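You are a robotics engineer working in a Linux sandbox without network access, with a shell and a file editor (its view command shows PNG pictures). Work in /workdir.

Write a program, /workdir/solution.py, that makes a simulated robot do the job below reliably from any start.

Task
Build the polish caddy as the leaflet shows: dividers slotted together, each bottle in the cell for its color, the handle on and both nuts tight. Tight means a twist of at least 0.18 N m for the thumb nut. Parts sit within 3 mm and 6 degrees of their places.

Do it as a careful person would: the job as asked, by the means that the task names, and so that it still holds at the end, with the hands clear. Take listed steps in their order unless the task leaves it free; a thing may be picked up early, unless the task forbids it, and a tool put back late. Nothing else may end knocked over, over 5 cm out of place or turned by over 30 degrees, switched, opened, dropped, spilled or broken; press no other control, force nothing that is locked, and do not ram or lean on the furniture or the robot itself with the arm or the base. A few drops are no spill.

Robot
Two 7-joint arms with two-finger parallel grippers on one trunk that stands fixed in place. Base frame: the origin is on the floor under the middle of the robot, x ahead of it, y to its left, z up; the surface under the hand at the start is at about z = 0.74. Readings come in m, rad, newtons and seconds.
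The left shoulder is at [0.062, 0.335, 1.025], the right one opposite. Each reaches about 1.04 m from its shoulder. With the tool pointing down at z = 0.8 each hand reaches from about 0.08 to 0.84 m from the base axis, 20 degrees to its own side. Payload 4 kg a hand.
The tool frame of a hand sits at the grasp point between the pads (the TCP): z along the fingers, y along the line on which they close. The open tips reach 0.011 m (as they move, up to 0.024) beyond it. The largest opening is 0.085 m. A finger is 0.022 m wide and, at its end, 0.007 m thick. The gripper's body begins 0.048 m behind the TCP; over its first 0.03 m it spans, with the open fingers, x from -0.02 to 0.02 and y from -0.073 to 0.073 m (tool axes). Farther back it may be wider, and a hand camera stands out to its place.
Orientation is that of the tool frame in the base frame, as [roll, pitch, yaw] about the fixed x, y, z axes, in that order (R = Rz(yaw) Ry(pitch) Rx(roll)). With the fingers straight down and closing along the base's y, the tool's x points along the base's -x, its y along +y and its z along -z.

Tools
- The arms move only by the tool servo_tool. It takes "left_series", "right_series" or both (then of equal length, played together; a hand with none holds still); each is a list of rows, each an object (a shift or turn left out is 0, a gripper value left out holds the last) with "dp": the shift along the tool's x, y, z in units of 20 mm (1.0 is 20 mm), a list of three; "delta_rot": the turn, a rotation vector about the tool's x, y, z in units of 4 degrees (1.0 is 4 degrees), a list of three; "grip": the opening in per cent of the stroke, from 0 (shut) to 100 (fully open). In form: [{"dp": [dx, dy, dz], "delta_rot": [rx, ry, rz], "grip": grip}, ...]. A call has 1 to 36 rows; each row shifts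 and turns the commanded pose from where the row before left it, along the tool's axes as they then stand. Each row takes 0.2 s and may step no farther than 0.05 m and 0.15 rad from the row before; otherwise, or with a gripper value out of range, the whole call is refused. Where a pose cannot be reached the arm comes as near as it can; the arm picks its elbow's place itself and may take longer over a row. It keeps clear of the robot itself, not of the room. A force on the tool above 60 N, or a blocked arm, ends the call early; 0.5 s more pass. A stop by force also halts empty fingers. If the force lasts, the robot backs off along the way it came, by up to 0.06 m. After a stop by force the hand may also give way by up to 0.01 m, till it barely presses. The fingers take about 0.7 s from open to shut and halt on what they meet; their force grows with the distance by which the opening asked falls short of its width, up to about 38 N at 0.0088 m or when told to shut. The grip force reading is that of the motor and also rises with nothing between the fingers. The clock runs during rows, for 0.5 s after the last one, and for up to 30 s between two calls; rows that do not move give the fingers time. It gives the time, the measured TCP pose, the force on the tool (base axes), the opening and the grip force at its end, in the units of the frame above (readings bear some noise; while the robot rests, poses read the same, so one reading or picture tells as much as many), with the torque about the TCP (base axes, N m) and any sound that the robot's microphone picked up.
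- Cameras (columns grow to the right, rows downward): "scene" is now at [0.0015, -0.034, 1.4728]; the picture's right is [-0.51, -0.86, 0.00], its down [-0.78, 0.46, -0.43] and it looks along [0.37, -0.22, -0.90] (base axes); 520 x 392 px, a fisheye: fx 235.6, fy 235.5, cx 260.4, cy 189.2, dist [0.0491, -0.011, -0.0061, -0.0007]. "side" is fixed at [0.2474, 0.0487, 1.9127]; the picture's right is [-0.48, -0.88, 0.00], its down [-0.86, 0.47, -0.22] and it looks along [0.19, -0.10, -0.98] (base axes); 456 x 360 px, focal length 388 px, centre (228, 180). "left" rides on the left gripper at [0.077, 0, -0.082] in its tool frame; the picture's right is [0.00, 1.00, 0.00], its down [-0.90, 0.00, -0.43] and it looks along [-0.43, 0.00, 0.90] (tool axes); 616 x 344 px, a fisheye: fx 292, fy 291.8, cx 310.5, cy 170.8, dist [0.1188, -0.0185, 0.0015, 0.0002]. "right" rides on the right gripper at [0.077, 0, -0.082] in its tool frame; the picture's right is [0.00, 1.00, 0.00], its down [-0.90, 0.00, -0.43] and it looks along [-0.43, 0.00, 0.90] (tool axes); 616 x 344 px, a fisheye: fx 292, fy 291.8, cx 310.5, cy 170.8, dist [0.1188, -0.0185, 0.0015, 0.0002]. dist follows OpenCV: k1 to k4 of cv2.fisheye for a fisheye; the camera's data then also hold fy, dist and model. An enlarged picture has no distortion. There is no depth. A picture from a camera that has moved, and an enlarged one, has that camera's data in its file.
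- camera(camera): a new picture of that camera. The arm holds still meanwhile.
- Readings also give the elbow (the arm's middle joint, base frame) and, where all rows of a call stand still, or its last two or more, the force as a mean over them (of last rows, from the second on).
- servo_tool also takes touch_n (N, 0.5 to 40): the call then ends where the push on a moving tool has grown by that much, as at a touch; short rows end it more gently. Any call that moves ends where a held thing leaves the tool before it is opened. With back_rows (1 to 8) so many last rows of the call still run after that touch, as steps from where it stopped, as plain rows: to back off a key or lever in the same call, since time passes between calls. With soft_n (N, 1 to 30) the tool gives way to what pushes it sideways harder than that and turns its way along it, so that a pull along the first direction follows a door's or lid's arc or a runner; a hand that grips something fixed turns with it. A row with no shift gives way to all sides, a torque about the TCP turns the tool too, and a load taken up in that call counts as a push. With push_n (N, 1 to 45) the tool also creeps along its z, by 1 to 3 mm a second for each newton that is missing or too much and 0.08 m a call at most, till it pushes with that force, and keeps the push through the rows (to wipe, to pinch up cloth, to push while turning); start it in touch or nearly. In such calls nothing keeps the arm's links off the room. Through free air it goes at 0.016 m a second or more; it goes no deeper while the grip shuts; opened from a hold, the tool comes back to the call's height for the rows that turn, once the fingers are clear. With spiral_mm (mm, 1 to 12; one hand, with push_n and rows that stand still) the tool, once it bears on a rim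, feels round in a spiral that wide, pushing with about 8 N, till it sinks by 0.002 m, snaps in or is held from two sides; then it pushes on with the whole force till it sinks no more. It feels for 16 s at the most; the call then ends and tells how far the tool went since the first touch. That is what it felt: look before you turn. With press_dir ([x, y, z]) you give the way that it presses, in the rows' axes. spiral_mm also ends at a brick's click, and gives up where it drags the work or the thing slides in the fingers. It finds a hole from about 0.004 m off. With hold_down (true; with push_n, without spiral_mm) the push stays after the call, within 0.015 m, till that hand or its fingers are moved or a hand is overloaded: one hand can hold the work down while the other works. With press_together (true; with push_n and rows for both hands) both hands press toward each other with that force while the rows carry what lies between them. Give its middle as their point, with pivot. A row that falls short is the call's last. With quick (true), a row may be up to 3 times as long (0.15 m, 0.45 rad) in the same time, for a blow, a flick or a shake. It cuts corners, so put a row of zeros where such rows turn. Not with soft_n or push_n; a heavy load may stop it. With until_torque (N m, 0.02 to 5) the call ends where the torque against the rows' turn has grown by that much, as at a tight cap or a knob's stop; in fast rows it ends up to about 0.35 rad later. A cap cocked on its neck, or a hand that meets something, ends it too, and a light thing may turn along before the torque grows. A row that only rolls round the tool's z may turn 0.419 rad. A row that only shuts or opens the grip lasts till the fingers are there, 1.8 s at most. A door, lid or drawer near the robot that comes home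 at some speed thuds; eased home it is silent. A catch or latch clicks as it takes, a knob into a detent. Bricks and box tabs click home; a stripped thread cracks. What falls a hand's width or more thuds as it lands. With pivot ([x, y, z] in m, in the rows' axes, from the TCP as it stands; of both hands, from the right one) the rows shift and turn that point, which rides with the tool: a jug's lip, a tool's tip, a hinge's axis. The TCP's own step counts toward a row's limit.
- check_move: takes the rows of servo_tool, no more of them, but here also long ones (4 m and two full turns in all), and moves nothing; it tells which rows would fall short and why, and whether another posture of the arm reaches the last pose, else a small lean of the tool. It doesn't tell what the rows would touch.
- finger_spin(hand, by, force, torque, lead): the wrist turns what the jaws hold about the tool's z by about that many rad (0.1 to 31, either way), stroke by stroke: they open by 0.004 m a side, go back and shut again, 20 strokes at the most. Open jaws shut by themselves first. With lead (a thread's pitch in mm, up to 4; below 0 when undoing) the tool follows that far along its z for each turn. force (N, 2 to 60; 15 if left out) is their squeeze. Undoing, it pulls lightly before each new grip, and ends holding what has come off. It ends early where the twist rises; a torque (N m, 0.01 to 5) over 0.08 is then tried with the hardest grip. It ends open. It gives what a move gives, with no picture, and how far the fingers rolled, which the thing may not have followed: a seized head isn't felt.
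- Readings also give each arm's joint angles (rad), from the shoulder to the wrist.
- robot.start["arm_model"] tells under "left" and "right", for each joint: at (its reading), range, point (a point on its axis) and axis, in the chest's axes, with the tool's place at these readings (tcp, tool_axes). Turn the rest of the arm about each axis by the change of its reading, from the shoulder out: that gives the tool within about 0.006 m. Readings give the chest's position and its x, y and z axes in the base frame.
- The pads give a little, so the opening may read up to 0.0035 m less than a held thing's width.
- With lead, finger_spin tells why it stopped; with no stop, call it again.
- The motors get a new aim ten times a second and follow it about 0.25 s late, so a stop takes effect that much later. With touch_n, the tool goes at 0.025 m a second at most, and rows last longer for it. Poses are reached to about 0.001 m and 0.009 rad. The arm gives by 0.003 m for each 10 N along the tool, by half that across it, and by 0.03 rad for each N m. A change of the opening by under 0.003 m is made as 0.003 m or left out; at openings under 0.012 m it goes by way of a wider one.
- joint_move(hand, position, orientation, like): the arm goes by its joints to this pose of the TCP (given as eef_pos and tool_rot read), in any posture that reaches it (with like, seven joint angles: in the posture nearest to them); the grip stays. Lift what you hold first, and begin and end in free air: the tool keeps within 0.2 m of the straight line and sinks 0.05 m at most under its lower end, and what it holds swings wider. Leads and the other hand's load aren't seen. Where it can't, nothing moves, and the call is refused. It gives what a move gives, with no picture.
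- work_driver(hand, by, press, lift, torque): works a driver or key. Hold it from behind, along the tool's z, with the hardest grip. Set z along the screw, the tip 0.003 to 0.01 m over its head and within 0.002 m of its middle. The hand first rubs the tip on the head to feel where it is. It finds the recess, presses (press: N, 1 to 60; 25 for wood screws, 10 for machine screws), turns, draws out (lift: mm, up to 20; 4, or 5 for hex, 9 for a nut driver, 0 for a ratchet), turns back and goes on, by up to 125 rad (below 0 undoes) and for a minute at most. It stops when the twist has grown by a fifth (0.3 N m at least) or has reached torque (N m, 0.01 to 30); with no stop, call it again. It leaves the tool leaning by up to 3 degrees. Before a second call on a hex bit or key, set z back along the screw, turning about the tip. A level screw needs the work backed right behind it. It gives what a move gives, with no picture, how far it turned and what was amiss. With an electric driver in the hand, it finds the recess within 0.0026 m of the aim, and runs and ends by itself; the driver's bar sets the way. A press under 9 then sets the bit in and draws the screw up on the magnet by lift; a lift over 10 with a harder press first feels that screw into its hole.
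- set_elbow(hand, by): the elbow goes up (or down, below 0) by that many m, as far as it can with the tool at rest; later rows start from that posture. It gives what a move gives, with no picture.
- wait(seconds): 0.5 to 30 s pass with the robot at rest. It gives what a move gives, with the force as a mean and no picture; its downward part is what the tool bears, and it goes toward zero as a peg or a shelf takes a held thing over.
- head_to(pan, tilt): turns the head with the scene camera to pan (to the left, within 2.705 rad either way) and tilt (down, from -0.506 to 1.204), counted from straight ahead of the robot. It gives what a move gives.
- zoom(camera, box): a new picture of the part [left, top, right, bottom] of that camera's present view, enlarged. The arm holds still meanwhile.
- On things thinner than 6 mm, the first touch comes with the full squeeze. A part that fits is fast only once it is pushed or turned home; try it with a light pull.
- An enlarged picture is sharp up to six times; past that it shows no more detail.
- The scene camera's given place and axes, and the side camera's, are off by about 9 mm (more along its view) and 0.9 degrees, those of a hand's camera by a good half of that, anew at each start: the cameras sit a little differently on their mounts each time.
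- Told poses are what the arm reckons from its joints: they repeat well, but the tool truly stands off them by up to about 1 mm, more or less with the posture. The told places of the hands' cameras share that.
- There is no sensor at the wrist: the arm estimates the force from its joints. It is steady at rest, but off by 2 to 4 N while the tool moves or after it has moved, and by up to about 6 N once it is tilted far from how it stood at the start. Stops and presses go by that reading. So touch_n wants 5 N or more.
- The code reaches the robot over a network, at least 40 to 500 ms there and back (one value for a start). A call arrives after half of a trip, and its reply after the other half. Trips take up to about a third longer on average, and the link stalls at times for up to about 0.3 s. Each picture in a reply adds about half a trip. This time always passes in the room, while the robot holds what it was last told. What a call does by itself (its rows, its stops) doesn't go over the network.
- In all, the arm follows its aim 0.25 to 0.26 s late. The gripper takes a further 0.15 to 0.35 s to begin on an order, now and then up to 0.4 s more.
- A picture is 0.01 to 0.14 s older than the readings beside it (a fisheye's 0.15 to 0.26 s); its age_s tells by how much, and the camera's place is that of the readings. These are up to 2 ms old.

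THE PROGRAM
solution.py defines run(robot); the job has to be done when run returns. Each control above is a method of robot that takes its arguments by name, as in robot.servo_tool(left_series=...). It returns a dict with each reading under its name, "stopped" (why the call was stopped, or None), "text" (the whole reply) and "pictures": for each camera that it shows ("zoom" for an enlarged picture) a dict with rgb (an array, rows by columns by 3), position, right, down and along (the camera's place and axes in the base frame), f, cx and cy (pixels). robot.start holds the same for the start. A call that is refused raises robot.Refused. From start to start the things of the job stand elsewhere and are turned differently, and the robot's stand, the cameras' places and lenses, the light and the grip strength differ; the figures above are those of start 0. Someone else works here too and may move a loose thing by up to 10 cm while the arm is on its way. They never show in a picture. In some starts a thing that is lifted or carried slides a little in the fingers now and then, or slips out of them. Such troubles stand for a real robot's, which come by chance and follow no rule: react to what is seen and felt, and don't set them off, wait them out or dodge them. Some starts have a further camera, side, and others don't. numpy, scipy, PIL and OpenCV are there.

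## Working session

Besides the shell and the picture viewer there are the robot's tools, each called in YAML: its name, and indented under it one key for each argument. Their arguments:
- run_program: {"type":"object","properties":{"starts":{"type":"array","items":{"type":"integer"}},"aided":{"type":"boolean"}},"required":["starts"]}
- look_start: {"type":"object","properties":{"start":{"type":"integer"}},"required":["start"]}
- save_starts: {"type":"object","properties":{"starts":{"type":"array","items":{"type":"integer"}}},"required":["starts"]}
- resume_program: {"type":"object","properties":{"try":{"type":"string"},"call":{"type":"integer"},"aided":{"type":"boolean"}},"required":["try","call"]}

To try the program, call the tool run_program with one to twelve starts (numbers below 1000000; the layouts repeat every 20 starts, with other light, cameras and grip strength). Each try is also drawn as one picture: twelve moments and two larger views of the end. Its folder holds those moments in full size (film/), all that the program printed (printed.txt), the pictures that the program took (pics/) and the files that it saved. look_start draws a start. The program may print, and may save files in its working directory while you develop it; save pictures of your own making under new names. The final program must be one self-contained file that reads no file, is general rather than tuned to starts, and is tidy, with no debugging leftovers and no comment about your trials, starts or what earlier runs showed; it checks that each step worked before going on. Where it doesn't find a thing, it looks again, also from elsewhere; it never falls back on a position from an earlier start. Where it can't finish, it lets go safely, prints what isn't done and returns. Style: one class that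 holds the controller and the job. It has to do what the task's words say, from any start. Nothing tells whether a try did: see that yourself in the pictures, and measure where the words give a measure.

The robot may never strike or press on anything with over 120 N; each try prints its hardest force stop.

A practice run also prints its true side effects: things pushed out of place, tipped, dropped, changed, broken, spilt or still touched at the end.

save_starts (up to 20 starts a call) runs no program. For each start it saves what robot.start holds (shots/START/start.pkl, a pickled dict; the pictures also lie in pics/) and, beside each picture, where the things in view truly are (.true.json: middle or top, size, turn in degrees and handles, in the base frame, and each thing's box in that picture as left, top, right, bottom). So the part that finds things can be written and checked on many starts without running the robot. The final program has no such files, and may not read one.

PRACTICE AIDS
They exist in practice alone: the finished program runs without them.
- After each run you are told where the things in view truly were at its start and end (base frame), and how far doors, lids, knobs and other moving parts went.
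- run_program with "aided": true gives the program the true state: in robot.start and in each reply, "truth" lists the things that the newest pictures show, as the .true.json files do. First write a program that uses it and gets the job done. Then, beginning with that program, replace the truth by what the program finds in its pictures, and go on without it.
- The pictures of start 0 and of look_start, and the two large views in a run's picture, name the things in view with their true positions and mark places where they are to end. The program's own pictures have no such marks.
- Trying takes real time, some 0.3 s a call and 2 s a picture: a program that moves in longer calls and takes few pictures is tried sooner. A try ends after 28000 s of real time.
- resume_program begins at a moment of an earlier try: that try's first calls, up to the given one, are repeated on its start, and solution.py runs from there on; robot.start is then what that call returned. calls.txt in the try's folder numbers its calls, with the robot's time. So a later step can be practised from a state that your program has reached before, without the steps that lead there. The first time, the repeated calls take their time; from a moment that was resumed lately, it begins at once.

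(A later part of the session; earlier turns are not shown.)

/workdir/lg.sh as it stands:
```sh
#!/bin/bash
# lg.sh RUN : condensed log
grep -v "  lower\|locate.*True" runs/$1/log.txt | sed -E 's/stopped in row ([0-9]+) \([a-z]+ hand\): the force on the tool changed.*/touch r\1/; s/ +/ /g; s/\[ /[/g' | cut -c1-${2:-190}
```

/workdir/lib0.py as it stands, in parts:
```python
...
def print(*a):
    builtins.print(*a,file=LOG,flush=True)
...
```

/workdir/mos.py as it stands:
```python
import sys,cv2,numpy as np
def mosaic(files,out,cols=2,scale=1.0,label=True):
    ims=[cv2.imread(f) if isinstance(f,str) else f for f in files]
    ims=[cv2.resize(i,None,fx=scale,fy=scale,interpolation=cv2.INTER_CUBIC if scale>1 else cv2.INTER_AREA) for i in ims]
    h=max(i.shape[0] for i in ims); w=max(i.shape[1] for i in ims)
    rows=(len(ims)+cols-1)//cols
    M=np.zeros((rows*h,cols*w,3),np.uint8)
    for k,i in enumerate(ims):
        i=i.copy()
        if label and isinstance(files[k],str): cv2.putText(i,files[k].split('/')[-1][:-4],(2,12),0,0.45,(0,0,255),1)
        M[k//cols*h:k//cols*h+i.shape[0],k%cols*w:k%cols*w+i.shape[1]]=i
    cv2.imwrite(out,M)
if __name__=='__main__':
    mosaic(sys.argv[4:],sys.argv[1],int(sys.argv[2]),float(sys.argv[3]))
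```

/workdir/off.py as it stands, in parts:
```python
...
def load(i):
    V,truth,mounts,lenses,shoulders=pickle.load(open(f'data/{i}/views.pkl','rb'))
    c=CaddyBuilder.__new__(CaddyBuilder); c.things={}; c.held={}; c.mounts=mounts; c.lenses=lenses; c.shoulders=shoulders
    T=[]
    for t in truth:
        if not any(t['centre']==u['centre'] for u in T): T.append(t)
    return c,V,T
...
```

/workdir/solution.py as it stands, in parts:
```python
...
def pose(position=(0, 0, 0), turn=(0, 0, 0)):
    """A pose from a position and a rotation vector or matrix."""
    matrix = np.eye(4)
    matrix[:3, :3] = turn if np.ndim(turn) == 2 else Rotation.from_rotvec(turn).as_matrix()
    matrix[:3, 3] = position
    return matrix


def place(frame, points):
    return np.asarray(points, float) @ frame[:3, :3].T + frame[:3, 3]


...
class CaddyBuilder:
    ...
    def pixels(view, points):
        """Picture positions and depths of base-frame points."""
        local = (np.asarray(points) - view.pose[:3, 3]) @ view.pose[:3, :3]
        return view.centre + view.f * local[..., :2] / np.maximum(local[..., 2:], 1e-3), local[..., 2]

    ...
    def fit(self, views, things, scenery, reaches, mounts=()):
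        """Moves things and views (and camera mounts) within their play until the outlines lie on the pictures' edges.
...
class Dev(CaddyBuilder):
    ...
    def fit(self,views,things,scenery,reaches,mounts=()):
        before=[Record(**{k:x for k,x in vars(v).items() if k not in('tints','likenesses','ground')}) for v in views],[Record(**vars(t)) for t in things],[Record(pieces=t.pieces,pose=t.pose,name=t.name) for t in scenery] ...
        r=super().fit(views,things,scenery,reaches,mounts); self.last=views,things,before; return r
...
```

run_program:
  starts: [0,1,2,4,5,6,7,8,9,10,11,14]
  aided: true

```text
start 0: the program ran to its end; ended at 701 s after 421 calls; force stops 0; side effects: none; picture: runs/026_start0/film.png
truly, at the start (base frame, m): caddy base middle [0.365, -0.08, 0.759], turned 89.0 degrees; long divider middle [0.612, 0.225, 0.767], turned -84.0 degrees; short divider middle [0.557, 0.278, 0.767], turned -84.0 degrees; short divider middle [0.568, 0.162, 0.767], turned -84.0 degrees; short divider middle [0.507, 0.273, 0.767], turned -84.0 degrees; short divider middle [0.518, 0.158, 0.767], turned -84.0 degrees; gel polish bottle middle [0.36, -0.448, 0.778], turned 141.0 degrees; gel polish bottle middle [0.575, -0.31, 0.778], turned 156.0 degrees; gel polish bottle middle [0.298, -0.569, 0.778], turned 84.0 degrees; gel polish bottle middle [0.393, -0.374, 0.778], turned 101.0 degrees; gel polish bottle middle [0.458, -0.414, 0.778], turned -82.0 degrees; gel polish bottle middle [0.46, -0.267, 0.778], turned -147.0 degrees; gel polish bottle middle [0.493, -0.327, 0.778], turned -20.0 degrees; gel polish bottle middle [0.532, -0.226, 0.778], turned 26.0 degrees; gel polish bottle middle [0.464, -0.12, 0.778],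 turned 131.0 degrees; gel polish bottle middle [0.76, -0.178, 0.778], turned -148.0 degrees
truly, at the end (base frame, m): caddy base middle [0.365, -0.08, 0.759], turned 89.0 degrees; long divider middle [0.365, -0.08, 0.773], turned -91.0 degrees; short divider middle [0.556, 0.279, 0.767], turned -84.0 degrees; short divider middle [0.365, -0.14, 0.773], turned 0.0 degrees; short divider middle [0.509, 0.272, 0.767], turned -85.0 degrees; short divider middle [0.38, -0.058, 0.794], turned 8.0 degrees; gel polish bottle middle [0.36, -0.448, 0.778], turned 141.0 degrees; gel polish bottle middle [0.575, -0.31, 0.778], turned 156.0 degrees; gel polish bottle middle [0.298, -0.569, 0.778], turned 84.0 degrees; gel polish bottle middle [0.393, -0.374, 0.778], turned 101.0 degrees; gel polish bottle middle [0.387, -0.005, 0.792], turned -11.0 degrees; gel polish bottle middle [0.437, -0.213, 0.757], turned -157.0 degrees; gel polish bottle middle [0.493, -0.327, 0.778], turned -20.0 degrees; gel polish bottle middle [0.532, -0.226, 0.778], turned 26.0 degrees; gel polish bottle middle [0.464, -0.12, 0.778], turned 131.0 degrees; gel polish bottle middle [0.76, -0.178, 0.778], turned -148.0 degrees

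start 1: the program ran to its end; ended at 410 s after 313 calls; force stops 0; side effects: none; picture: runs/026_start1/film.png
truly, at the start (base frame, m): caddy base middle [0.522, -0.004, 0.759], turned -87.0 degrees; long divider middle [0.568, 0.318, 0.767], turned -89.0 degrees; short divider middle [0.517, 0.376, 0.767], turned -89.0 degrees; short divider middle [0.519, 0.26, 0.767], turned -89.0 degrees; short divider middle [0.467, 0.375, 0.767], turned -89.0 degrees; short divider middle [0.469, 0.259, 0.767], turned -89.0 degrees; gel polish bottle middle [0.405, -0.244, 0.778], turned 73.0 degrees; gel polish bottle middle [0.367, -0.05, 0.778], turned -153.0 degrees; gel polish bottle middle [0.424, -0.177, 0.778], turned 131.0 degrees; gel polish bottle middle [0.695, -0.414, 0.778], turned 21.0 degrees; gel polish bottle middle [0.692, -0.143, 0.778], turned 77.0 degrees; gel polish bottle middle [0.55, -0.241, 0.778], turned -26.0 degrees; gel polish bottle middle [0.587, -0.391, 0.778], turned -70.0 degrees; gel polish bottle middle [0.627, -0.29, 0.778], turned 26.0 degrees; gel polish bottle middle [0.452, -0.346, 0.778], turned 67.0 degrees; gel polish bottle middle [0.368, 0.011, 0.778], turned -23.0 degrees
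truly, at the end (base frame, m): caddy base middle [0.522, -0.004, 0.759], turned -87.0 degrees; long divider middle [0.523, -0.004, 0.773], turned -87.0 degrees; short divider middle [0.517, 0.376, 0.767], turned -89.0 degrees; short divider middle [0.518, 0.261, 0.767], turned -89.0 degrees; short divider middle [0.543, -0.123, 0.768], turned -177.0 degrees; short divider middle [0.469, 0.259, 0.767], turned -89.0 degrees; gel polish bottle middle [0.405, -0.244, 0.778], turned 73.0 degrees; gel polish bottle middle [0.513, 0.044, 0.8], turned -116.0 degrees; gel polish bottle middle [0.424, -0.177, 0.778], turned 131.0 degrees; gel polish bottle middle [0.695, -0.414, 0.778], turned 21.0 degrees; gel polish bottle middle [0.692, -0.143, 0.778], turned 77.0 degrees; gel polish bottle middle [0.55, -0.241, 0.778], turned -26.0 degrees; gel polish bottle middle [0.587, -0.391, 0.778], turned -70.0 degrees; gel polish bottle middle [0.627, -0.29, 0.778], turned 18.0 degrees; gel polish bottle middle [0.452, -0.346, 0.778], turned 67.0 degrees; gel polish bottle middle [0.368, 0.011, 0.778], turned -23.0 degrees

start 2: the program ran to its end; ended at 875 s after 531 calls; force stops 0; side effects: none; picture: runs/026_start2/film.png
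truly, at the start (base frame, m): caddy base middle [0.359, -0.133, 0.759], turned -97.0 degrees; long divider middle [0.46, 0.17, 0.767], turned -90.0 degrees; short divider middle [0.41, 0.228, 0.767], turned -90.0 degrees; short divider middle [0.41, 0.112, 0.767], turned -90.0 degrees; short divider middle [0.36, 0.228, 0.767], turned -90.0 degrees; short divider middle [0.36, 0.112, 0.767], turned -90.0 degrees; gel polish bottle middle [0.377, -0.456, 0.778], turned 22.0 degrees; gel polish bottle middle [0.478, -0.248, 0.778], turned -65.0 degrees; gel polish bottle middle [0.451, -0.52, 0.778], turned 174.0 degrees; gel polish bottle middle [0.297, -0.647, 0.778], turned 43.0 degrees; gel polish bottle middle [0.473, -0.314, 0.778], turned -45.0 degrees; gel polish bottle middle [0.278, -0.497, 0.778], turned -143.0 degrees; gel polish bottle middle [0.532, -0.417, 0.778], turned 118.0 degrees; gel polish bottle middle [0.277, -0.372, 0.778], turned -129.0 degrees; gel polish bottle middle [0.376, -0.582, 0.778], turned 97.0 degrees; gel polish bottle middle [0.464, -0.407, 0.778], turned -44.0 degrees
truly, at the end (base frame, m): caddy base middle [0.359, -0.133, 0.759], turned -97.0 degrees; long divider middle [0.359, -0.133, 0.773], turned -97.0 degrees; short divider middle [0.412, 0.228, 0.767], turned -90.0 degrees; short divider middle [0.366, -0.073, 0.773], turned 173.0 degrees; short divider middle [0.36, 0.226, 0.767], turned -89.0 degrees; short divider middle [0.431, -0.146, 0.764], turned -172.0 degrees; gel polish bottle middle [0.377, -0.456, 0.778], turned 22.0 degrees; gel polish bottle middle [0.478, -0.248, 0.778], turned -65.0 degrees; gel polish bottle middle [0.451, -0.52, 0.778], turned 174.0 degrees; gel polish bottle middle [0.317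, -0.148, 0.791], turned 87.0 degrees; gel polish bottle middle [0.473, -0.314, 0.778], turned -45.0 degrees; gel polish bottle middle [0.278, -0.497, 0.778], turned -143.0 degrees; gel polish bottle middle [0.532, -0.417, 0.778], turned 118.0 degrees; gel polish bottle middle [0.277, -0.372, 0.778], turned -131.0 degrees; gel polish bottle middle [0.376, -0.582, 0.778], turned 97.0 degrees; gel polish bottle middle [0.464, -0.407, 0.778], turned -44.0 degrees

start 4: the program ran to its end; ended at 549 s after 394 calls; force stops 0; side effects: pc rest tipped; picture: runs/026_start4/film.png
truly, at the start (base frame, m): caddy base middle [0.584, -0.019, 0.759], turned 94.0 degrees; long divider middle [0.604, 0.298, 0.767], turned -81.0 degrees; short divider middle [0.546, 0.348, 0.767], turned -81.0 degrees; short divider middle [0.563, 0.233, 0.767], turned -81.0 degrees; short divider middle [0.496, 0.34, 0.767], turned -81.0 degrees; short divider middle [0.514, 0.226, 0.767], turned -81.0 degrees; gel polish bottle middle [0.577, -0.535, 0.778], turned -70.0 degrees; gel polish bottle middle [0.695, -0.226, 0.778], turned 66.0 degrees; gel polish bottle middle [0.485, -0.412, 0.778], turned 79.0 degrees; gel polish bottle middle [0.462, -0.028, 0.778], turned -126.0 degrees; gel polish bottle middle [0.417, -0.366, 0.778], turned -117.0 degrees; gel polish bottle middle [0.636, -0.396, 0.778], turned -39.0 degrees; gel polish bottle middle [0.456, -0.088, 0.778], turned 69.0 degrees; gel polish bottle middle [0.492, -0.328, 0.778], turned -33.0 degrees; gel polish bottle middle [0.488, -0.259, 0.778], turned 172.0 degrees; gel polish bottle middle [0.389, -0.011, 0.778], turned 110.0 degrees
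truly, at the end (base frame, m): caddy base middle [0.584, -0.019, 0.759], turned 94.0 degrees; long divider middle [0.584, -0.018, 0.773], turned -86.0 degrees; short divider middle [0.545, 0.352, 0.767], turned -81.0 degrees; short divider middle [0.588, -0.078, 0.773], turned 4.0 degrees; short divider middle [0.496, 0.338, 0.767], turned -81.0 degrees; short divider middle [0.691, -0.063, 0.776], turned 14.0 degrees; gel polish bottle middle [0.577, -0.535, 0.778], turned -70.0 degrees; gel polish bottle middle [0.695, -0.226, 0.778], turned 66.0 degrees; gel polish bottle middle [0.485, -0.412, 0.778], turned 79.0 degrees; gel polish bottle middle [0.542, 0.01, 0.789], turned -86.0 degrees; gel polish bottle middle [0.417, -0.366, 0.778], turned -117.0 degrees; gel polish bottle middle [0.637, -0.397, 0.778], turned -48.0 degrees; gel polish bottle middle [0.456, -0.088, 0.778], turned 69.0 degrees; gel polish bottle middle [0.492, -0.328, 0.778], turned -33.0 degrees; gel polish bottle middle [0.488, -0.259, 0.778], turned 172.0 degrees; gel polish bottle middle [0.389, -0.011, 0.778], turned 110.0 degrees

start 5: the program ran to its end; ended at 427 s after 255 calls; force stops 0; side effects: pc rest tipped; picture: runs/026_start5/film.png
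truly, at the start (base frame, m): caddy base middle [0.414, 0.01, 0.759], turned -91.0 degrees; long divider middle [0.51, 0.35, 0.767], turned -93.0 degrees; short divider middle [0.463, 0.41, 0.767], turned -93.0 degrees; short divider middle [0.458, 0.294, 0.767], turned -93.0 degrees; short divider middle [0.413, 0.413, 0.767], turned -93.0 degrees; short divider middle [0.408, 0.297, 0.767], turned -93.0 degrees; gel polish bottle middle [0.455, -0.384, 0.778], turned -53.0 degrees; gel polish bottle middle [0.338, -0.353, 0.778], turned -1.0 degrees; gel polish bottle middle [0.433, -0.228, 0.778], turned 178.0 degrees; gel polish bottle middle [0.267, -0.166, 0.778], turned -89.0 degrees; gel polish bottle middle [0.266, -0.426, 0.778], turned -61.0 degrees; gel polish bottle middle [0.409, -0.454, 0.778], turned -114.0 degrees; gel polish bottle middle [0.302, -0.49, 0.778], turned 125.0 degrees; gel polish bottle middle [0.356, -0.249, 0.778], turned -94.0 degrees; gel polish bottle middle [0.316, -0.095, 0.778], turned 107.0 degrees; gel polish bottle middle [0.578, -0.239, 0.778], turned -174.0 degrees
truly, at the end (base frame, m): caddy base middle [0.414, 0.01, 0.759], turned -91.0 degrees; long divider middle [0.511, 0.351, 0.767], turned -93.0 degrees; short divider middle [0.464, 0.41, 0.767], turned -93.0 degrees; short divider middle [0.458, 0.295, 0.767], turned -93.0 degrees; short divider middle [0.414, 0.413, 0.767], turned -93.0 degrees; short divider middle [0.398, 0.056, 0.771], turned 176.0 degrees; gel polish bottle middle [0.447, 0.087, 0.784], turned -83.0 degrees; gel polish bottle middle [0.338, -0.353, 0.778], turned -1.0 degrees; gel polish bottle middle [0.433, -0.228, 0.778], turned 178.0 degrees; gel polish bottle middle [0.267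, -0.166, 0.778], turned -89.0 degrees; gel polish bottle middle [0.266, -0.426, 0.778], turned -61.0 degrees; gel polish bottle middle [0.409, -0.454, 0.778], turned -114.0 degrees; gel polish bottle middle [0.302, -0.49, 0.778], turned 125.0 degrees; gel polish bottle middle [0.356, -0.249, 0.778], turned -94.0 degrees; gel polish bottle middle [0.316, -0.095, 0.778], turned 105.0 degrees; gel polish bottle middle [0.578, -0.239, 0.778], turned -174.0 degrees

start 6: the program ran to its end; ended at 506 s after 398 calls; force stops 0; side effects: pc cross3 on the floor; picture: runs/026_start6/film.png
truly, at the start (base frame, m): caddy base middle [0.624, -0.059, 0.759], turned 88.0 degrees; long divider middle [0.704, 0.343, 0.767], turned -88.0 degrees; short divider middle [0.652, 0.399, 0.767], turned -88.0 degrees; short divider middle [0.657, 0.283, 0.767], turned -88.0 degrees; short divider middle [0.602, 0.397, 0.767], turned -88.0 degrees; short divider middle [0.607, 0.281, 0.767], turned -88.0 degrees; gel polish bottle middle [0.66, -0.323, 0.778], turned -35.0 degrees; gel polish bottle middle [0.758, -0.276, 0.778], turned -166.0 degrees; gel polish bottle middle [0.583, -0.43, 0.778], turned 152.0 degrees; gel polish bottle middle [0.532, -0.26, 0.778], turned -178.0 degrees; gel polish bottle middle [0.511, -0.005, 0.778], turned 111.0 degrees; gel polish bottle middle [0.76, -0.432, 0.778], turned -70.0 degrees; gel polish bottle middle [0.863, -0.099, 0.778], turned -149.0 degrees; gel polish bottle middle [0.468, -0.108, 0.778], turned -14.0 degrees; gel polish bottle middle [0.515, -0.476, 0.778], turned 84.0 degrees; gel polish bottle middle [0.449, -0.463, 0.778], turned -137.0 degrees
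truly, at the end (base frame, m): caddy base middle [0.624, -0.059, 0.759], turned 88.0 degrees; long divider middle [0.625, -0.059, 0.773], turned -92.0 degrees; short divider middle [0.655, 0.401, 0.767], turned -88.0 degrees; short divider middle [0.622, -0.119, 0.773], turned -2.0 degrees; short divider middle [0.608, 0.4, 0.767], turned -88.0 degrees; short divider middle [0.53, 0.537, 0.019], turned -149.0 degrees; gel polish bottle middle [0.66, -0.323, 0.778], turned -35.0 degrees; gel polish bottle middle [0.758, -0.276, 0.778], turned -166.0 degrees; gel polish bottle middle [0.586, -0.043, 0.789], turned 101.0 degrees; gel polish bottle middle [0.532, -0.26, 0.778], turned -178.0 degrees; gel polish bottle middle [0.511, -0.005, 0.778], turned 111.0 degrees; gel polish bottle middle [0.76, -0.431, 0.778], turned -70.0 degrees; gel polish bottle middle [0.863, -0.099, 0.778], turned -149.0 degrees; gel polish bottle middle [0.468, -0.108, 0.778], turned -14.0 degrees; gel polish bottle middle [0.515, -0.476, 0.778], turned 84.0 degrees; gel polish bottle middle [0.449, -0.463, 0.778], turned -137.0 degrees

start 7: the program ran to its end; ended at 628 s after 388 calls; force stops 0; side effects: none; picture: runs/026_start7/film.png
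truly, at the start (base frame, m): caddy base middle [0.471, 0.056, 0.759], turned 83.0 degrees; long divider middle [0.501, 0.371, 0.767], turned -92.0 degrees; short divider middle [0.453, 0.431, 0.767], turned -92.0 degrees; short divider middle [0.449, 0.315, 0.767], turned -92.0 degrees; short divider middle [0.403, 0.432, 0.767], turned -92.0 degrees; short divider middle [0.399, 0.317, 0.767], turned -92.0 degrees; gel polish bottle middle [0.414, -0.307, 0.778], turned 134.0 degrees; gel polish bottle middle [0.48, -0.335, 0.778], turned 166.0 degrees; gel polish bottle middle [0.488, -0.226, 0.778], turned -107.0 degrees; gel polish bottle middle [0.314, -0.411, 0.778], turned -63.0 degrees; gel polish bottle middle [0.387, -0.388, 0.778], turned -164.0 degrees; gel polish bottle middle [0.346, -0.188, 0.778], turned 95.0 degrees; gel polish bottle middle [0.562, -0.474, 0.778], turned -146.0 degrees; gel polish bottle middle [0.634, -0.208, 0.778], turned 21.0 degrees; gel polish bottle middle [0.406, -0.473, 0.778], turned 148.0 degrees; gel polish bottle middle [0.352, -0.247, 0.778], turned 81.0 degrees
truly, at the end (base frame, m): caddy base middle [0.471, 0.056, 0.759], turned 83.0 degrees; long divider middle [0.47, 0.055, 0.773], turned 83.0 degrees; short divider middle [0.455, 0.433, 0.767], turned -91.0 degrees; short divider middle [0.463, -0.004, 0.773], turned -7.0 degrees; short divider middle [0.405, 0.432, 0.767], turned -92.0 degrees; short divider middle [0.357, 0.073, 0.741], turned -16.0 degrees; gel polish bottle middle [0.414, -0.307, 0.778], turned 134.0 degrees; gel polish bottle middle [0.48, -0.335, 0.778], turned 166.0 degrees; gel polish bottle middle [0.488, -0.226, 0.778], turned -107.0 degrees; gel polish bottle middle [0.314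, -0.411, 0.778], turned -63.0 degrees; gel polish bottle middle [0.492, 0.082, 0.77], turned 173.0 degrees; gel polish bottle middle [0.347, -0.188, 0.778], turned 100.0 degrees; gel polish bottle middle [0.562, -0.474, 0.778], turned -146.0 degrees; gel polish bottle middle [0.634, -0.208, 0.778], turned 21.0 degrees; gel polish bottle middle [0.406, -0.473, 0.778], turned 148.0 degrees; gel polish bottle middle [0.352, -0.247, 0.778], turned 81.0 degrees

start 8: the program ran to its end; ended at 444 s after 309 calls; force stops 0; side effects: pc rest tipped; picture: runs/026_start8/film.png
truly, at the start (base frame, m): caddy base middle [0.58, -0.028, 0.759], turned -94.0 degrees; long divider middle [0.587, 0.384, 0.767], turned -54.0 degrees; short divider middle [0.513, 0.401, 0.767], turned -54.0 degrees; short divider middle [0.582, 0.308, 0.767], turned -54.0 degrees; short divider middle [0.472, 0.371, 0.767], turned -54.0 degrees; short divider middle [0.541, 0.278, 0.767], turned -54.0 degrees; gel polish bottle middle [0.482, -0.228, 0.778], turned 36.0 degrees; gel polish bottle middle [0.483, -0.067, 0.778], turned -117.0 degrees; gel polish bottle middle [0.496, -0.385, 0.778], turned 144.0 degrees; gel polish bottle middle [0.521, -0.488, 0.778], turned -87.0 degrees; gel polish bottle middle [0.658, -0.266, 0.778], turned 100.0 degrees; gel polish bottle middle [0.371, -0.188, 0.778], turned -120.0 degrees; gel polish bottle middle [0.714, -0.249, 0.778], turned 68.0 degrees; gel polish bottle middle [0.564, -0.308, 0.778], turned 23.0 degrees; gel polish bottle middle [0.444, -0.481, 0.778], turned -113.0 degrees; gel polish bottle middle [0.738, -0.432, 0.778], turned 70.0 degrees
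truly, at the end (base frame, m): caddy base middle [0.58, -0.028, 0.759], turned -94.0 degrees; long divider middle [0.58, -0.028, 0.773], turned -94.0 degrees; short divider middle [0.513, 0.401, 0.767], turned -53.0 degrees; short divider middle [0.584, 0.31, 0.767], turned -53.0 degrees; short divider middle [0.576, -0.097, 0.794], turned -4.0 degrees; short divider middle [0.542, 0.278, 0.767], turned -53.0 degrees; gel polish bottle middle [0.482, -0.228, 0.778], turned 36.0 degrees; gel polish bottle middle [0.483, -0.067, 0.778], turned -117.0 degrees; gel polish bottle middle [0.496, -0.385, 0.778], turned 144.0 degrees; gel polish bottle middle [0.521, -0.488, 0.778], turned -87.0 degrees; gel polish bottle middle [0.387, -0.109, 0.757], turned 147.0 degrees; gel polish bottle middle [0.371, -0.188, 0.778], turned -120.0 degrees; gel polish bottle middle [0.714, -0.249, 0.778], turned 68.0 degrees; gel polish bottle middle [0.564, -0.308, 0.778], turned 23.0 degrees; gel polish bottle middle [0.444, -0.481, 0.778], turned -113.0 degrees; gel polish bottle middle [0.737, -0.432, 0.778], turned 63.0 degrees

start 9: the program ran to its end; ended at 969 s after 722 calls; force stops 0; side effects: pc long is still touched; picture: runs/026_start9/film.png
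truly, at the start (base frame, m): caddy base middle [0.471, -0.166, 0.759], turned -88.0 degrees; long divider middle [0.424, 0.189, 0.767], turned -97.0 degrees; short divider middle [0.382, 0.253, 0.767], turned -97.0 degrees; short divider middle [0.367, 0.138, 0.767], turned -97.0 degrees; short divider middle [0.332, 0.259, 0.767], turned -97.0 degrees; short divider middle [0.318, 0.144, 0.767], turned -97.0 degrees; gel polish bottle middle [0.33, -0.527, 0.778], turned -98.0 degrees; gel polish bottle middle [0.485, -0.61, 0.778], turned -130.0 degrees; gel polish bottle middle [0.733, -0.207, 0.778], turned 111.0 degrees; gel polish bottle middle [0.523, -0.405, 0.778], turned 18.0 degrees; gel polish bottle middle [0.445, -0.494, 0.778], turned 2.0 degrees; gel polish bottle middle [0.315, -0.3, 0.778], turned -14.0 degrees; gel polish bottle middle [0.375, -0.268, 0.778], turned -44.0 degrees; gel polish bottle middle [0.395, -0.389, 0.778], turned 131.0 degrees; gel polish bottle middle [0.305, -0.638, 0.778], turned 67.0 degrees; gel polish bottle middle [0.58, -0.523, 0.778], turned 90.0 degrees
truly, at the end (base frame, m): caddy base middle [0.471, -0.166, 0.759], turned -88.0 degrees; long divider middle [0.47, -0.169, 0.794], turned -89.0 degrees; short divider middle [0.383, 0.253, 0.767], turned -97.0 degrees; short divider middle [0.368, 0.138, 0.767], turned -97.0 degrees; short divider middle [0.333, 0.259, 0.767], turned -97.0 degrees; short divider middle [0.319, 0.144, 0.767], turned -97.0 degrees; gel polish bottle middle [0.33, -0.527, 0.778], turned -98.0 degrees; gel polish bottle middle [0.485, -0.61, 0.778], turned -130.0 degrees; gel polish bottle middle [0.733, -0.207, 0.778], turned 111.0 degrees; gel polish bottle middle [0.523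, -0.405, 0.778], turned 18.0 degrees; gel polish bottle middle [0.445, -0.494, 0.778], turned 2.0 degrees; gel polish bottle middle [0.315, -0.3, 0.778], turned -14.0 degrees; gel polish bottle middle [0.375, -0.268, 0.778], turned -44.0 degrees; gel polish bottle middle [0.395, -0.389, 0.778], turned 131.0 degrees; gel polish bottle middle [0.305, -0.638, 0.778], turned 67.0 degrees; gel polish bottle middle [0.58, -0.523, 0.778], turned 90.0 degrees
Traceback (most recent call last):
  File "solution.py", line 1395, in run
    try: c.build()
         ~~~~~~~^^
  File "solution.py", line 1386, in build
    self.install(P[0])
    ~~~~~~~~~~~~^^^^^^
  File "solution.py", line 1230, in install
    raise RuntimeError(f"the {part.name} does not go into its place")
RuntimeError: the long divider does not go into its place

start 10: the program ran to its end; ended at 558 s after 410 calls; force stops 0; side effects: none; picture: runs/026_start10/film.png
truly, at the start (base frame, m): caddy base middle [0.527, -0.141, 0.759], turned -93.0 degrees; long divider middle [0.567, 0.234, 0.767], turned -67.0 degrees; short divider middle [0.498, 0.268, 0.767], turned -67.0 degrees; short divider middle [0.543, 0.161, 0.767], turned -67.0 degrees; short divider middle [0.452, 0.249, 0.767], turned -67.0 degrees; short divider middle [0.497, 0.142, 0.767], turned -67.0 degrees; gel polish bottle middle [0.619, -0.43, 0.778], turned -90.0 degrees; gel polish bottle middle [0.625, -0.491, 0.778], turned -113.0 degrees; gel polish bottle middle [0.576, -0.673, 0.778], turned 145.0 degrees; gel polish bottle middle [0.377, -0.5, 0.778], turned 26.0 degrees; gel polish bottle middle [0.657, -0.368, 0.778], turned 83.0 degrees; gel polish bottle middle [0.524, -0.509, 0.778],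 turned 81.0 degrees; gel polish bottle middle [0.73, -0.228, 0.778], turned 43.0 degrees; gel polish bottle middle [0.4, -0.329, 0.778], turned -38.0 degrees; gel polish bottle middle [0.444, -0.477, 0.778], turned -82.0 degrees; gel polish bottle middle [0.412, -0.148, 0.778], turned 46.0 degrees
truly, at the end (base frame, m): caddy base middle [0.527, -0.141, 0.759], turned -93.0 degrees; long divider middle [0.527, -0.14, 0.773], turned -93.0 degrees; short divider middle [0.496, 0.275, 0.767], turned -67.0 degrees; short divider middle [0.531, -0.081, 0.773], turned -3.0 degrees; short divider middle [0.449, 0.247, 0.767], turned -67.0 degrees; short divider middle [0.528, -0.127, 0.793], turned 175.0 degrees; gel polish bottle middle [0.619, -0.43, 0.778], turned -90.0 degrees; gel polish bottle middle [0.625, -0.491, 0.778], turned -113.0 degrees; gel polish bottle middle [0.576, -0.673, 0.778], turned 145.0 degrees; gel polish bottle middle [0.377, -0.5, 0.778], turned 26.0 degrees; gel polish bottle middle [0.503, -0.156, 0.785], turned 70.0 degrees; gel polish bottle middle [0.524, -0.509, 0.778], turned 81.0 degrees; gel polish bottle middle [0.73, -0.228, 0.778], turned 43.0 degrees; gel polish bottle middle [0.4, -0.329, 0.778], turned -38.0 degrees; gel polish bottle middle [0.444, -0.477, 0.778], turned -82.0 degrees; gel polish bottle middle [0.411, -0.148, 0.778], turned 41.0 degrees

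start 11: the program ran to its end; ended at 525 s after 322 calls; force stops 0; side effects: pc rest tipped; picture: runs/026_start11/film.png
truly, at the start (base frame, m): caddy base middle [0.55, 0.059, 0.759], turned -96.0 degrees; long divider middle [0.631, 0.421, 0.767], turned -83.0 degrees; short divider middle [0.574, 0.473, 0.767], turned -83.0 degrees; short divider middle [0.588, 0.357, 0.767], turned -83.0 degrees; short divider middle [0.525, 0.467, 0.767], turned -83.0 degrees; short divider middle [0.538, 0.352, 0.767], turned -83.0 degrees; gel polish bottle middle [0.413, -0.026, 0.778], turned -151.0 degrees; gel polish bottle middle [0.803, -0.168, 0.778], turned 96.0 degrees; gel polish bottle middle [0.487, -0.263, 0.778], turned -30.0 degrees; gel polish bottle middle [0.725, -0.18, 0.778], turned 137.0 degrees; gel polish bottle middle [0.511, -0.354, 0.778], turned -13.0 degrees; gel polish bottle middle [0.399, -0.09, 0.778], turned 79.0 degrees; gel polish bottle middle [0.685, -0.324, 0.778], turned -123.0 degrees; gel polish bottle middle [0.413, -0.249, 0.778], turned 121.0 degrees; gel polish bottle middle [0.539, -0.152, 0.778], turned -176.0 degrees; gel polish bottle middle [0.566, -0.244, 0.778], turned -115.0 degrees
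truly, at the end (base frame, m): caddy base middle [0.55, 0.059, 0.759], turned -96.0 degrees; long divider middle [0.55, 0.06, 0.773], turned 84.0 degrees; short divider middle [0.575, 0.473, 0.767], turned -83.0 degrees; short divider middle [0.589, 0.358, 0.767], turned -83.0 degrees; short divider middle [0.513, 0.014, 0.784], turned -135.0 degrees; short divider middle [0.539, 0.351, 0.767], turned -83.0 degrees; gel polish bottle middle [0.413, -0.026, 0.778], turned -151.0 degrees; gel polish bottle middle [0.803, -0.168, 0.778], turned 96.0 degrees; gel polish bottle middle [0.487, -0.263, 0.778], turned -30.0 degrees; gel polish bottle middle [0.439, 0.032, 0.757], turned 61.0 degrees; gel polish bottle middle [0.511, -0.354, 0.778], turned -13.0 degrees; gel polish bottle middle [0.397, -0.091, 0.778], turned 79.0 degrees; gel polish bottle middle [0.685, -0.324, 0.778], turned -123.0 degrees; gel polish bottle middle [0.413, -0.249, 0.778], turned 121.0 degrees; gel polish bottle middle [0.539, -0.152, 0.778], turned -176.0 degrees; gel polish bottle middle [0.566, -0.244, 0.778], turned -115.0 degrees

start 14: the program ran to its end; ended at 554 s after 399 calls; force stops 0; side effects: pc cross3 is still touched; picture: runs/026_start14/film.png
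truly, at the start (base frame, m): caddy base middle [0.365, -0.032, 0.759], turned 88.0 degrees; long divider middle [0.427, 0.279, 0.767], turned -95.0 degrees; short divider middle [0.382, 0.341, 0.767], turned -95.0 degrees; short divider middle [0.373, 0.225, 0.767], turned -95.0 degrees; short divider middle [0.332, 0.345, 0.767], turned -95.0 degrees; short divider middle [0.323, 0.23, 0.767], turned -95.0 degrees; gel polish bottle middle [0.438, -0.321, 0.778], turned -104.0 degrees; gel polish bottle middle [0.411, -0.609, 0.778], turned 171.0 degrees; gel polish bottle middle [0.327, -0.513, 0.778], turned -46.0 degrees; gel polish bottle middle [0.607, -0.194, 0.778], turned 75.0 degrees; gel polish bottle middle [0.293, -0.39, 0.778], turned 25.0 degrees; gel polish bottle middle [0.304, -0.259, 0.778], turned 120.0 degrees; gel polish bottle middle [0.476, 0.1, 0.778], turned -55.0 degrees; gel polish bottle middle [0.243, -0.152, 0.778], turned -57.0 degrees; gel polish bottle middle [0.438, -0.416, 0.778], turned -19.0 degrees; gel polish bottle middle [0.472, -0.181, 0.778], turned -55.0 degrees
truly, at the end (base frame, m): caddy base middle [0.365, -0.032, 0.759], turned 88.0 degrees; long divider middle [0.365, -0.032, 0.773], turned -91.0 degrees; short divider middle [0.384, 0.34, 0.767], turned -95.0 degrees; short divider middle [0.364, -0.092, 0.773], turned 178.0 degrees; short divider middle [0.332, 0.343, 0.767], turned -95.0 degrees; short divider middle [0.189, -0.004, 0.759], turned -8.0 degrees; gel polish bottle middle [0.438, -0.321, 0.778], turned -104.0 degrees; gel polish bottle middle [0.411, -0.609, 0.778], turned 171.0 degrees; gel polish bottle middle [0.327, -0.513, 0.778], turned -46.0 degrees; gel polish bottle middle [0.409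, 0.0, 0.816], turned 104.0 degrees; gel polish bottle middle [0.293, -0.39, 0.778], turned 25.0 degrees; gel polish bottle middle [0.323, -0.215, 0.76], turned 153.0 degrees; gel polish bottle middle [0.476, 0.1, 0.778], turned -55.0 degrees; gel polish bottle middle [0.243, -0.152, 0.778], turned -57.0 degrees; gel polish bottle middle [0.438, -0.416, 0.778], turned -19.0 degrees; gel polish bottle middle [0.472, -0.181, 0.778], turned -55.0 degrees
```

```bash
cd /workdir; ./lg.sh 026_start9 190 | head -50; grep -h "DROPPED\|skip\|no pick\|really" runs/026_start*/log.txt | wc -l
```

```text
 rest left [6. 34. -33. 73. 18. 78. 142.] [-30. 20. 25. 79. -32. 106. -48.]
 joint_move right
 rest right [30. 27. 71. 81. -26. 89. -141.] [-58. 21. -17. 76. -19. 99. -61.]
 rest right [-10. 37. -67. 85. 34. 80. 41.] [-64. 22. -25. 76. -17. 98. -63.]
calibrate True (471.1,-166.1,-0.0,91.8) [-2.32 2.29 3.31 0.38 -0.11 -0.35] [0.45 2.14 -3.22 0.17 0.27 0.08] [-8.29 -6.06 18.85 -0.86 -0.57 0.38]
 lettering scene -88 0.123
SURVEY 84.2 (471.1,-166.1,-0.0,-88.2) (375.1,197.4,0.0,-97.3)
PLAN #50 t84 long divider at (424.1,192.6,8.0,-97.7) right lean 10 effort 3.3 
 [2] #55 confirm rack True 0.64/250 moved [3.29 1.36 0.53]
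 [3] #58 confirm rack True 0.67/229 moved [0.16 0.27 -0.02]
 #61 pick True 0.0029
 [4] #68 gauge ok base 0.83/1052 [0.31 -0.26 -0.57 -0.05] body 0.93/233 [0.14 0.34 -2.26 0.64 -0.42 0.34] rel [0.29 0.41 66.99 0.48 0.56 -0.24]
 [5] #75 gauge ok base 0.86/973 [-0.1 0.41 -0.65 0.07] body 0.88/259 [-0.03 0.12 0.19 0.07 -0.03 -0.02] rel [-0.2 0.51 32.83 -0.04 0.13 -0.15]
 [6] #89 gauge ok base 0.85/980 [0.11 -0.18 -0.58 -0.05] body 0.81/242 [0.68 -0.11 0.39 0.36 -2.65 0.08] rel [-0.89 0.85 22.41 0.45 2.69 -0.07]
 #89 insert False height 21.8
 [7] #94 gauge ok base 0.83/1003 [0.09 -0.23 -0.58 0.03] body 0.89/245 [-0.49 0.03 -0.01 0.07 0.26 -0.03] rel [-1.16 0.83 65. 0.57 2.23 -0.08]
 [8] #101 gauge ok base 0.85/973 [0.01 0.24 -0.38 -0.04] body 0.91/262 [0.46 -0.03 0.08 -0.23 -0.19 0.01] rel [-0.29 0.87 32.8 0.13 0.31 -0.1 ]
 [9] #111 gauge ok base 0.85/989 [0.12 -0.19 -0.44 -0.04] body 0.79/241 [-0.11 0.16 0.85 0.02 -2.81 -0.06] rel [-2.21 -0.44 21.26 0.01 2.76 0.05]
 #111 insert False height 20.8
 [10] #116 gauge ok base 0.82/992 [-0.25 0.1 -0.43 0.07] body 0.83/248 [0.42 -0.1 -0.74 0.23 -0.06 0.05] rel [-1.62 0.18 66.78 0.17 2.55 0.09]
 [11] #123 gauge ok base 0.85/1033 [-0.06 -0.02 -0.49 -0.02] body 0.88/250 [0.36 -0.06 0.32 -0.2 -0.13 0.04] rel [0.26 -0.23 32.72 -0.43 0.22 -0.05]
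 [12] #137 gauge ok base 0.84/997 [0.2 0.02 -0.57 -0.05] body 0.65/238 [-0.58 0.17 1.33 -0.21 -2.49 -0.17] rel [-1.9 -0.21 20.25 -0.4 2.21 -0.04]
 #137 insert False height 19.7
 rest right [-21. 51. -58. 109. 44. 39. 35.] [-66. 23. -30. 76. -15. 97. -65.]
PLAN #145 t245 long divider at (414.4,-459.9,370.3,-102.0) right lean 10 effort 1.6 
 [14] #151 gauge ok base 0.81/987 [0.78 -0.12 -0.65 -0.01] body 0.90/220 [0.94 -0.16 -0.84 0.09 -0.65 0.06] rel [1.35 0.14 66.21 0. 0.56 -0.05]
 [15] #158 gauge ok base 0.85/1016 [-0.2 0.18 -0.39 -0. ] body 0.88/254 [-0.11 0.04 0.29 0.03 -0.1 0.04] rel [0.11 0.21 32.5 -0.02 0.2 -0.12]
 [16] #172 gauge ok base 0.85/1046 [0.03 0.04 -0.43 -0.05] body 0.80/238 [0.13 0.1 0.71 -0.03 -1.99 -0.02] rel [0.12 -0.37 21.19 -0.07 2.21 0.02]
 #172 insert False height 20.8
 [17] #177 gauge ok base 0.81/972 [-0.03 -0. -0.6 0.05] body 0.88/229 [0.61 -0.27 -1. 0. 5.55 0.04] rel [-0.94 0.89 61.8 0.02 -3.27 -0.07]
 [18] #184 gauge ok base 0.85/970 [0.26 0.2 -0.42 0.02] body 0.87/263 [-0.32 0.02 0.51 -0.15 -0.34 0.07] rel [-0.9 0.05 32.41 -0.47 0.74 0.33]
 [19] #198 gauge ok base 0.85/994 [-0.2 -0.04 -0.47 -0.02] body 0.62/250 [0.39 0.04 -0.59 0.17 0.05 -0.05] rel [-0.32 -0.15 20.72 0.26 -0.1 0.32]
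 #199 t317 right z65.3 hd92 w3.2 F[0.8, -1.3, 1.7] T[0.04, 0.09, 0.05] touch r5
 #200 t318 right z65.3 hd92 w2.9 F[1.1, -1.8, 0.7] T[0.19, 0.3, 0.07] touch r2
 #200 insert False height 10.3
 [20] #205 gauge ok base 0.82/995 [0.03 -0.18 -0.46 0.01] body 0.88/252 [-0.12 0.05 0.63 0.08 -6.8 -0.08] rel [-3.27 0.35 68.21 0.13 6.74 0.28]
 [21] #212 gauge ok base 0.85/1004 [-0.11 0.02 -0.67 0.05] body 0.87/259 [0.16 0.08 0.6 -0.03 -0.22 -0.03] rel [-0.46 0.13 32.12 0.37 0.28 -0.04]
 [22] #220 gauge ok base 0.85/1028 [-0.13 0.05 -0.38 -0.08] body 0.81/224 [0.67 0. 0.61 0.24 -2.63 -0.07] rel [-1.76 0.47 20.85 0.28 2.9 0.21]
 #220 insert False height 20.5
 rest right [-26. 53. -59. 110. 40. 35. 43.] [-66. 23. -30. 76. -16. 97. -65.]
PLAN #228 t350 long divider at (414.1,-462.5,373.5,-101.3) right lean 10 effort 1.6 
 [24] #234 gauge ok base 0.81/958 [0.8 -0.46 -0.55 0.03] body 0.89/220 [0.15 -0.13 -0.55 -0.41 -0.33 -0. ] rel [0.58 -0.32 65.98 -0.63 0.62 -0.16]
 [25] #241 gauge ok base 0.85/980 [0.03 0.26 -0.37 0.02] body 0.85/241 [-0.3 0.11 0.47 -0.05 0.04 -0.11] rel [-0.59 -0.25 31.99 -0.26 -0.01 -0.1 ]
 [26] #255 gauge ok base 0.84/1014 [0.31 -0.06 -0.38 -0.03] body 0.82/232 [0.06 0.25 0.87 0.04 0.08 -0.13] rel [0.92 -0.44 20.21 -0.14 0.12 0.14]
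 #256 t393 right z62.6 hd92 w2.9 F[1.6, 0.4, 1.0] T[-0.06, 0.29, 0.2] touch r5
 #257 t394 right z62.0 hd92 w2.9 F[1.1, -0.9, 1.2] T[-0.07, 0.2, 0.22] touch r3
 #257 insert False height 5.7
 [27] #262 gauge ok base 0.82/952 [-0.24 -0.15 -0.52 -0.06] body 0.90/239 [0.63 -0.23 -0.53 0.19 -3.6 0.16] rel [-0.43 0.25 67.11 0.14 3.7 -0.03]
 [28] #269 gauge ok base 0.84/974 [-0.01 0.2 -0.41 0.1 ] body 0.83/240 [0.45 0.12 0.96 -0.07 0.43 -0.15] rel [0.37 0.46 31.55 -0.25 -0.44 -0.21]
 [29] #279 gauge ok base 0.85/1003 [-0.14 -0.05 -0.37 -0.06] body 0.76/241 [0.29 0.01 0.25 0.3 -1.83 -0.03] rel [-1.67 0.33 21.19 0.64 2.08 0.06]
84
```

```bash
cd /workdir && ./lg.sh 026_start9 190 | sed -n '50,200p' | grep -i "insert\|PLAN\|LOST\|TRUTH" | cut -c1-120; python3 mos.py /tmp/a.png 1 1 runs/026_start9/006_*.jpg runs/026_start9/012_*.jpg; for r in 022_start9 ; do grep -A12 "PLAN.*long" runs/$r/log.txt | grep -v lower | cut -c1-200; done
```

```text
 #279 insert False height 20.8
 #299 insert False height 20.2
PLAN #307 t449 long divider at (413.0,-464.4,377.0,-100.8) right lean 10 effort 1.6 
 #332 insert False height 9.3
 #358 insert False height 19.9
 #384 insert False height 20.0
PLAN #392 t555 long divider at (414.0,-467.7,381.5,-101.0) right lean 10 effort 1.6 
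 #421 insert False height 9.2
 #441 insert False height 20.1
 #469 insert False height 8.9
PLAN #477 t663 long divider at (412.3,-471.2,386.8,-97.6) right lean 10 effort 1.6 
 #498 insert False height 21.2
 #526 insert False height 19.4
 #552 insert False height 22.0
PLAN #560 t767 long divider at (410.6,-474.3,388.3,-93.0) right lean 10 effort 1.6 
 #588 insert False height 20.7
 #612 insert False height 18.8
 #638 insert False height 21.7
PLAN #646 t874 long divider at (408.9,-474.9,388.0,-78.8) right lean 10 effort 1.6 
 #674 insert False height 22.2
 #702 insert False height 18.3
 #722 insert False height 21.2
PLAN #50 t83 long divider at (424.5,192.7,8.0,-97.9) right lean 10 effort 3.3 
  [2] #55 confirm rack True 0.65/252 moved [3.38 0.82 0.46]
  [3] #58 confirm rack True 0.68/234 moved [0.23 0.13 0.06]
  #61 pick True 0.0032
  [4] #68 gauge ok base 0.85/1030 [ 0.54 -0.43 -0.48 -0.05] body 0.91/256 [ 0.4   0.26 -2.37  0.72 -0.31  0.43] rel [ 0.86  0.2  67.65  0.48  0.59 -0.08]
  [5] #75 gauge ok base 0.85/978 [ 0.17 -0.   -0.72  0.  ] body 0.88/251 [-0.25  0.11  0.36 -0.12  0.01  0.01] rel [-0.58 -0.37 32.66 -0.19 -0.3  -0.1 ]
```

View /tmp/a.png

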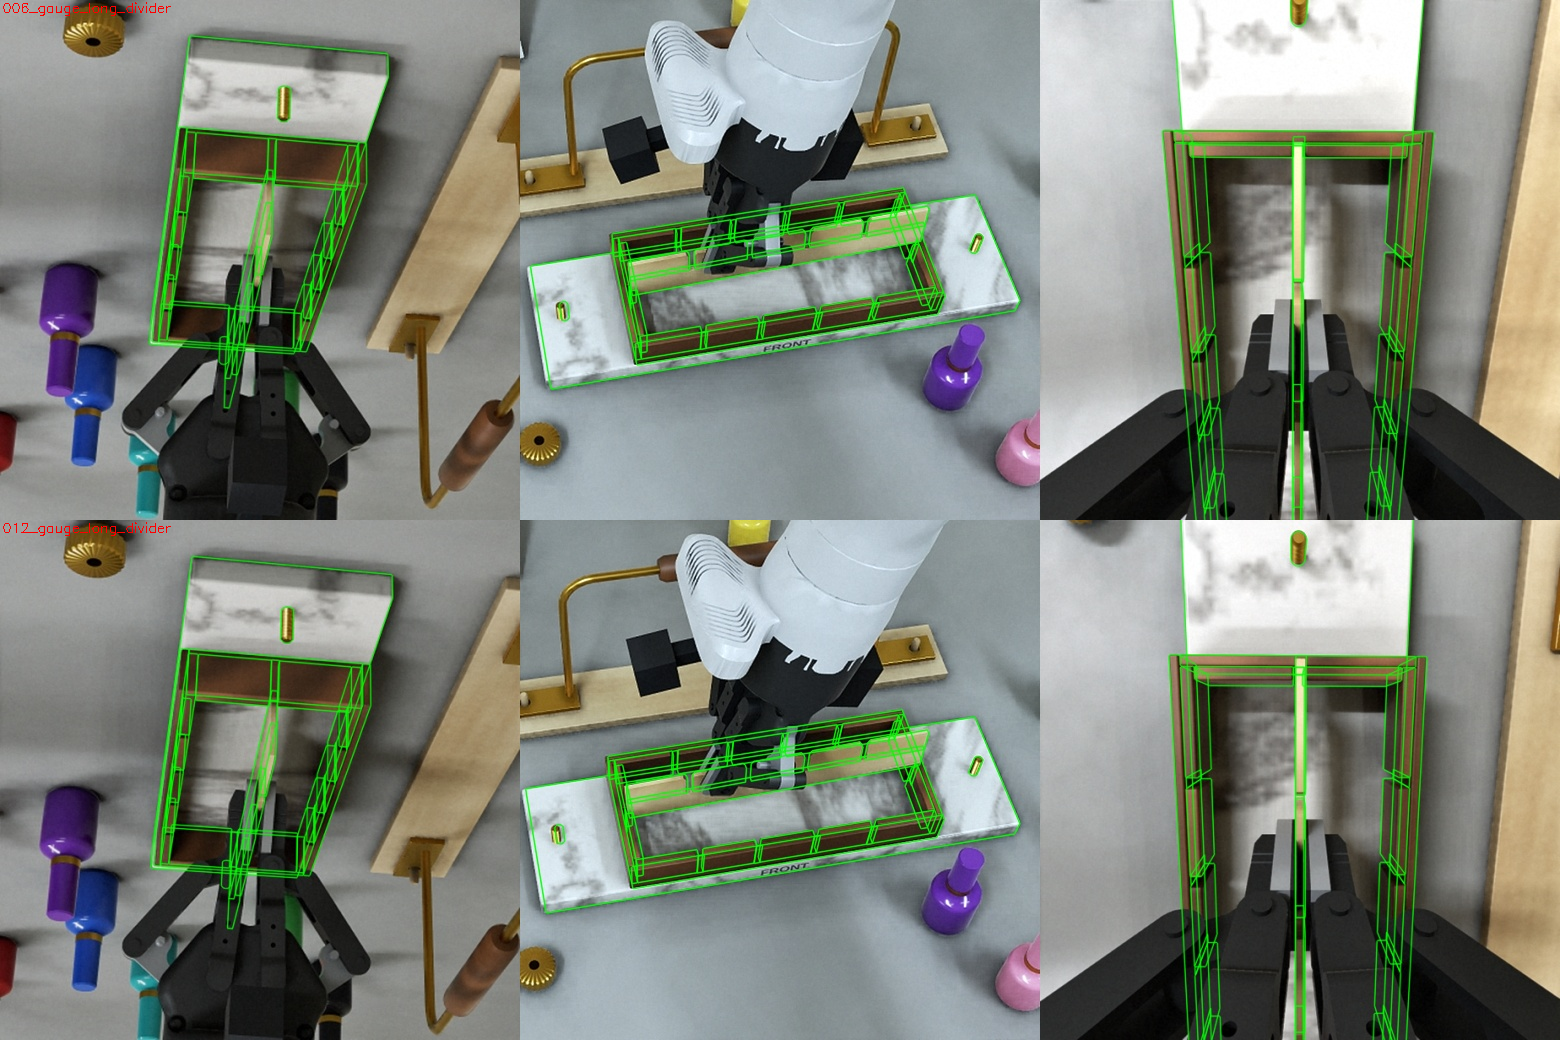

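```bash
cd /workdir && cat pv.py | head -40; cat > u21.py <<'E'
import sys,pickle,cv2,numpy as np
import solution as S
from solution import *
def blank():
    c=CaddyBuilder.__new__(CaddyBuilder); return c
c=blank()
rows=[]
for n in sys.argv[2:]:
    views,things,scenery,reaches=pickle.load(open(f'runs/{sys.argv[1]}/{int(n):03d}.pkl','rb'))
    c.fit(views,things,scenery,reaches)
    base,body=things; ims=[]
    end=max((place(base.pose,(s*0.101,0,0.04)) for s in(-1,1)),key=lambda p:np.linalg.norm(p-body.pose[:3,3]))
    for v in views[:2]:
        uv,d=c.pixels(v,end); k=8; h=int(0.022*v.f/d)
        M=np.array([[1,0,-(uv[0]-h)],[0,1,-(uv[1]-h)]])*(380/(2*h))
        im=cv2.warpAffine(v.rgb[:,:,::-1],M,(380,380),flags=cv2.INTER_CUBIC); raw=im.copy()
        for t,col in ((base,(0,255,0)),(body,(255,0,255))):
            for p in t.pieces:
                u,dd=c.pixels(v,place(t.pose,p.points)); u=u@M[:,:2].T+M[:,2]
                cv2.polylines(im,[np.round(cv2.convexHull(u.astype(np.float32))*16).astype(np.int32)],True,col,1,cv2.LINE_AA,4)
        ims+=[raw,im]
    rows.append(np.hstack(ims)); print(n,[ (v.name,v.rgb.shape,round(v.f)) for v in views])
cv2.imwrite('/tmp/a.png',np.vstack(rows))
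E
python3 u21.py 026_start9 6 9 19
```

```text
import json,glob,sys,pickle,numpy as np
from solution import *
def view(path,name='x'):
    j=json.load(open(path+'.json')); rgb=cv2.imread(path+'.png')[:,:,::-1].copy()
    return Record(name=name,rgb=rgb,f=j['f'],centre=np.array([j['cx'],j['cy']]),blur=max(1.0,j['f']/292/6),pose=camera_pose(j),play=play(3,0.3),mount=None,likenesses={},arms=[])
def blank():
    c=CaddyBuilder.__new__(CaddyBuilder); c.things={}; c.held={}
    c.base=make_thing("base", base_pieces(), spins(30,np.pi)); c.rack=make_thing("rack", rack_pieces(),spins(30,np.pi,-np.pi)); c.strip=make_thing("strip", strip_pieces(),spins(45,np.pi))
    c.parts=make_parts(c.rack,c.strip); return c
6 [('left', (616, 616, 3), 1814), ('scene', (520, 520, 3), 1183), ('right', (616, 616, 3), 438)]
9 [('left', (616, 616, 3), 1814), ('scene', (520, 520, 3), 1183), ('right', (616, 616, 3), 438)]
19 [('left', (616, 616, 3), 1814), ('scene', (520, 520, 3), 1194), ('right', (616, 616, 3), 438)]
```

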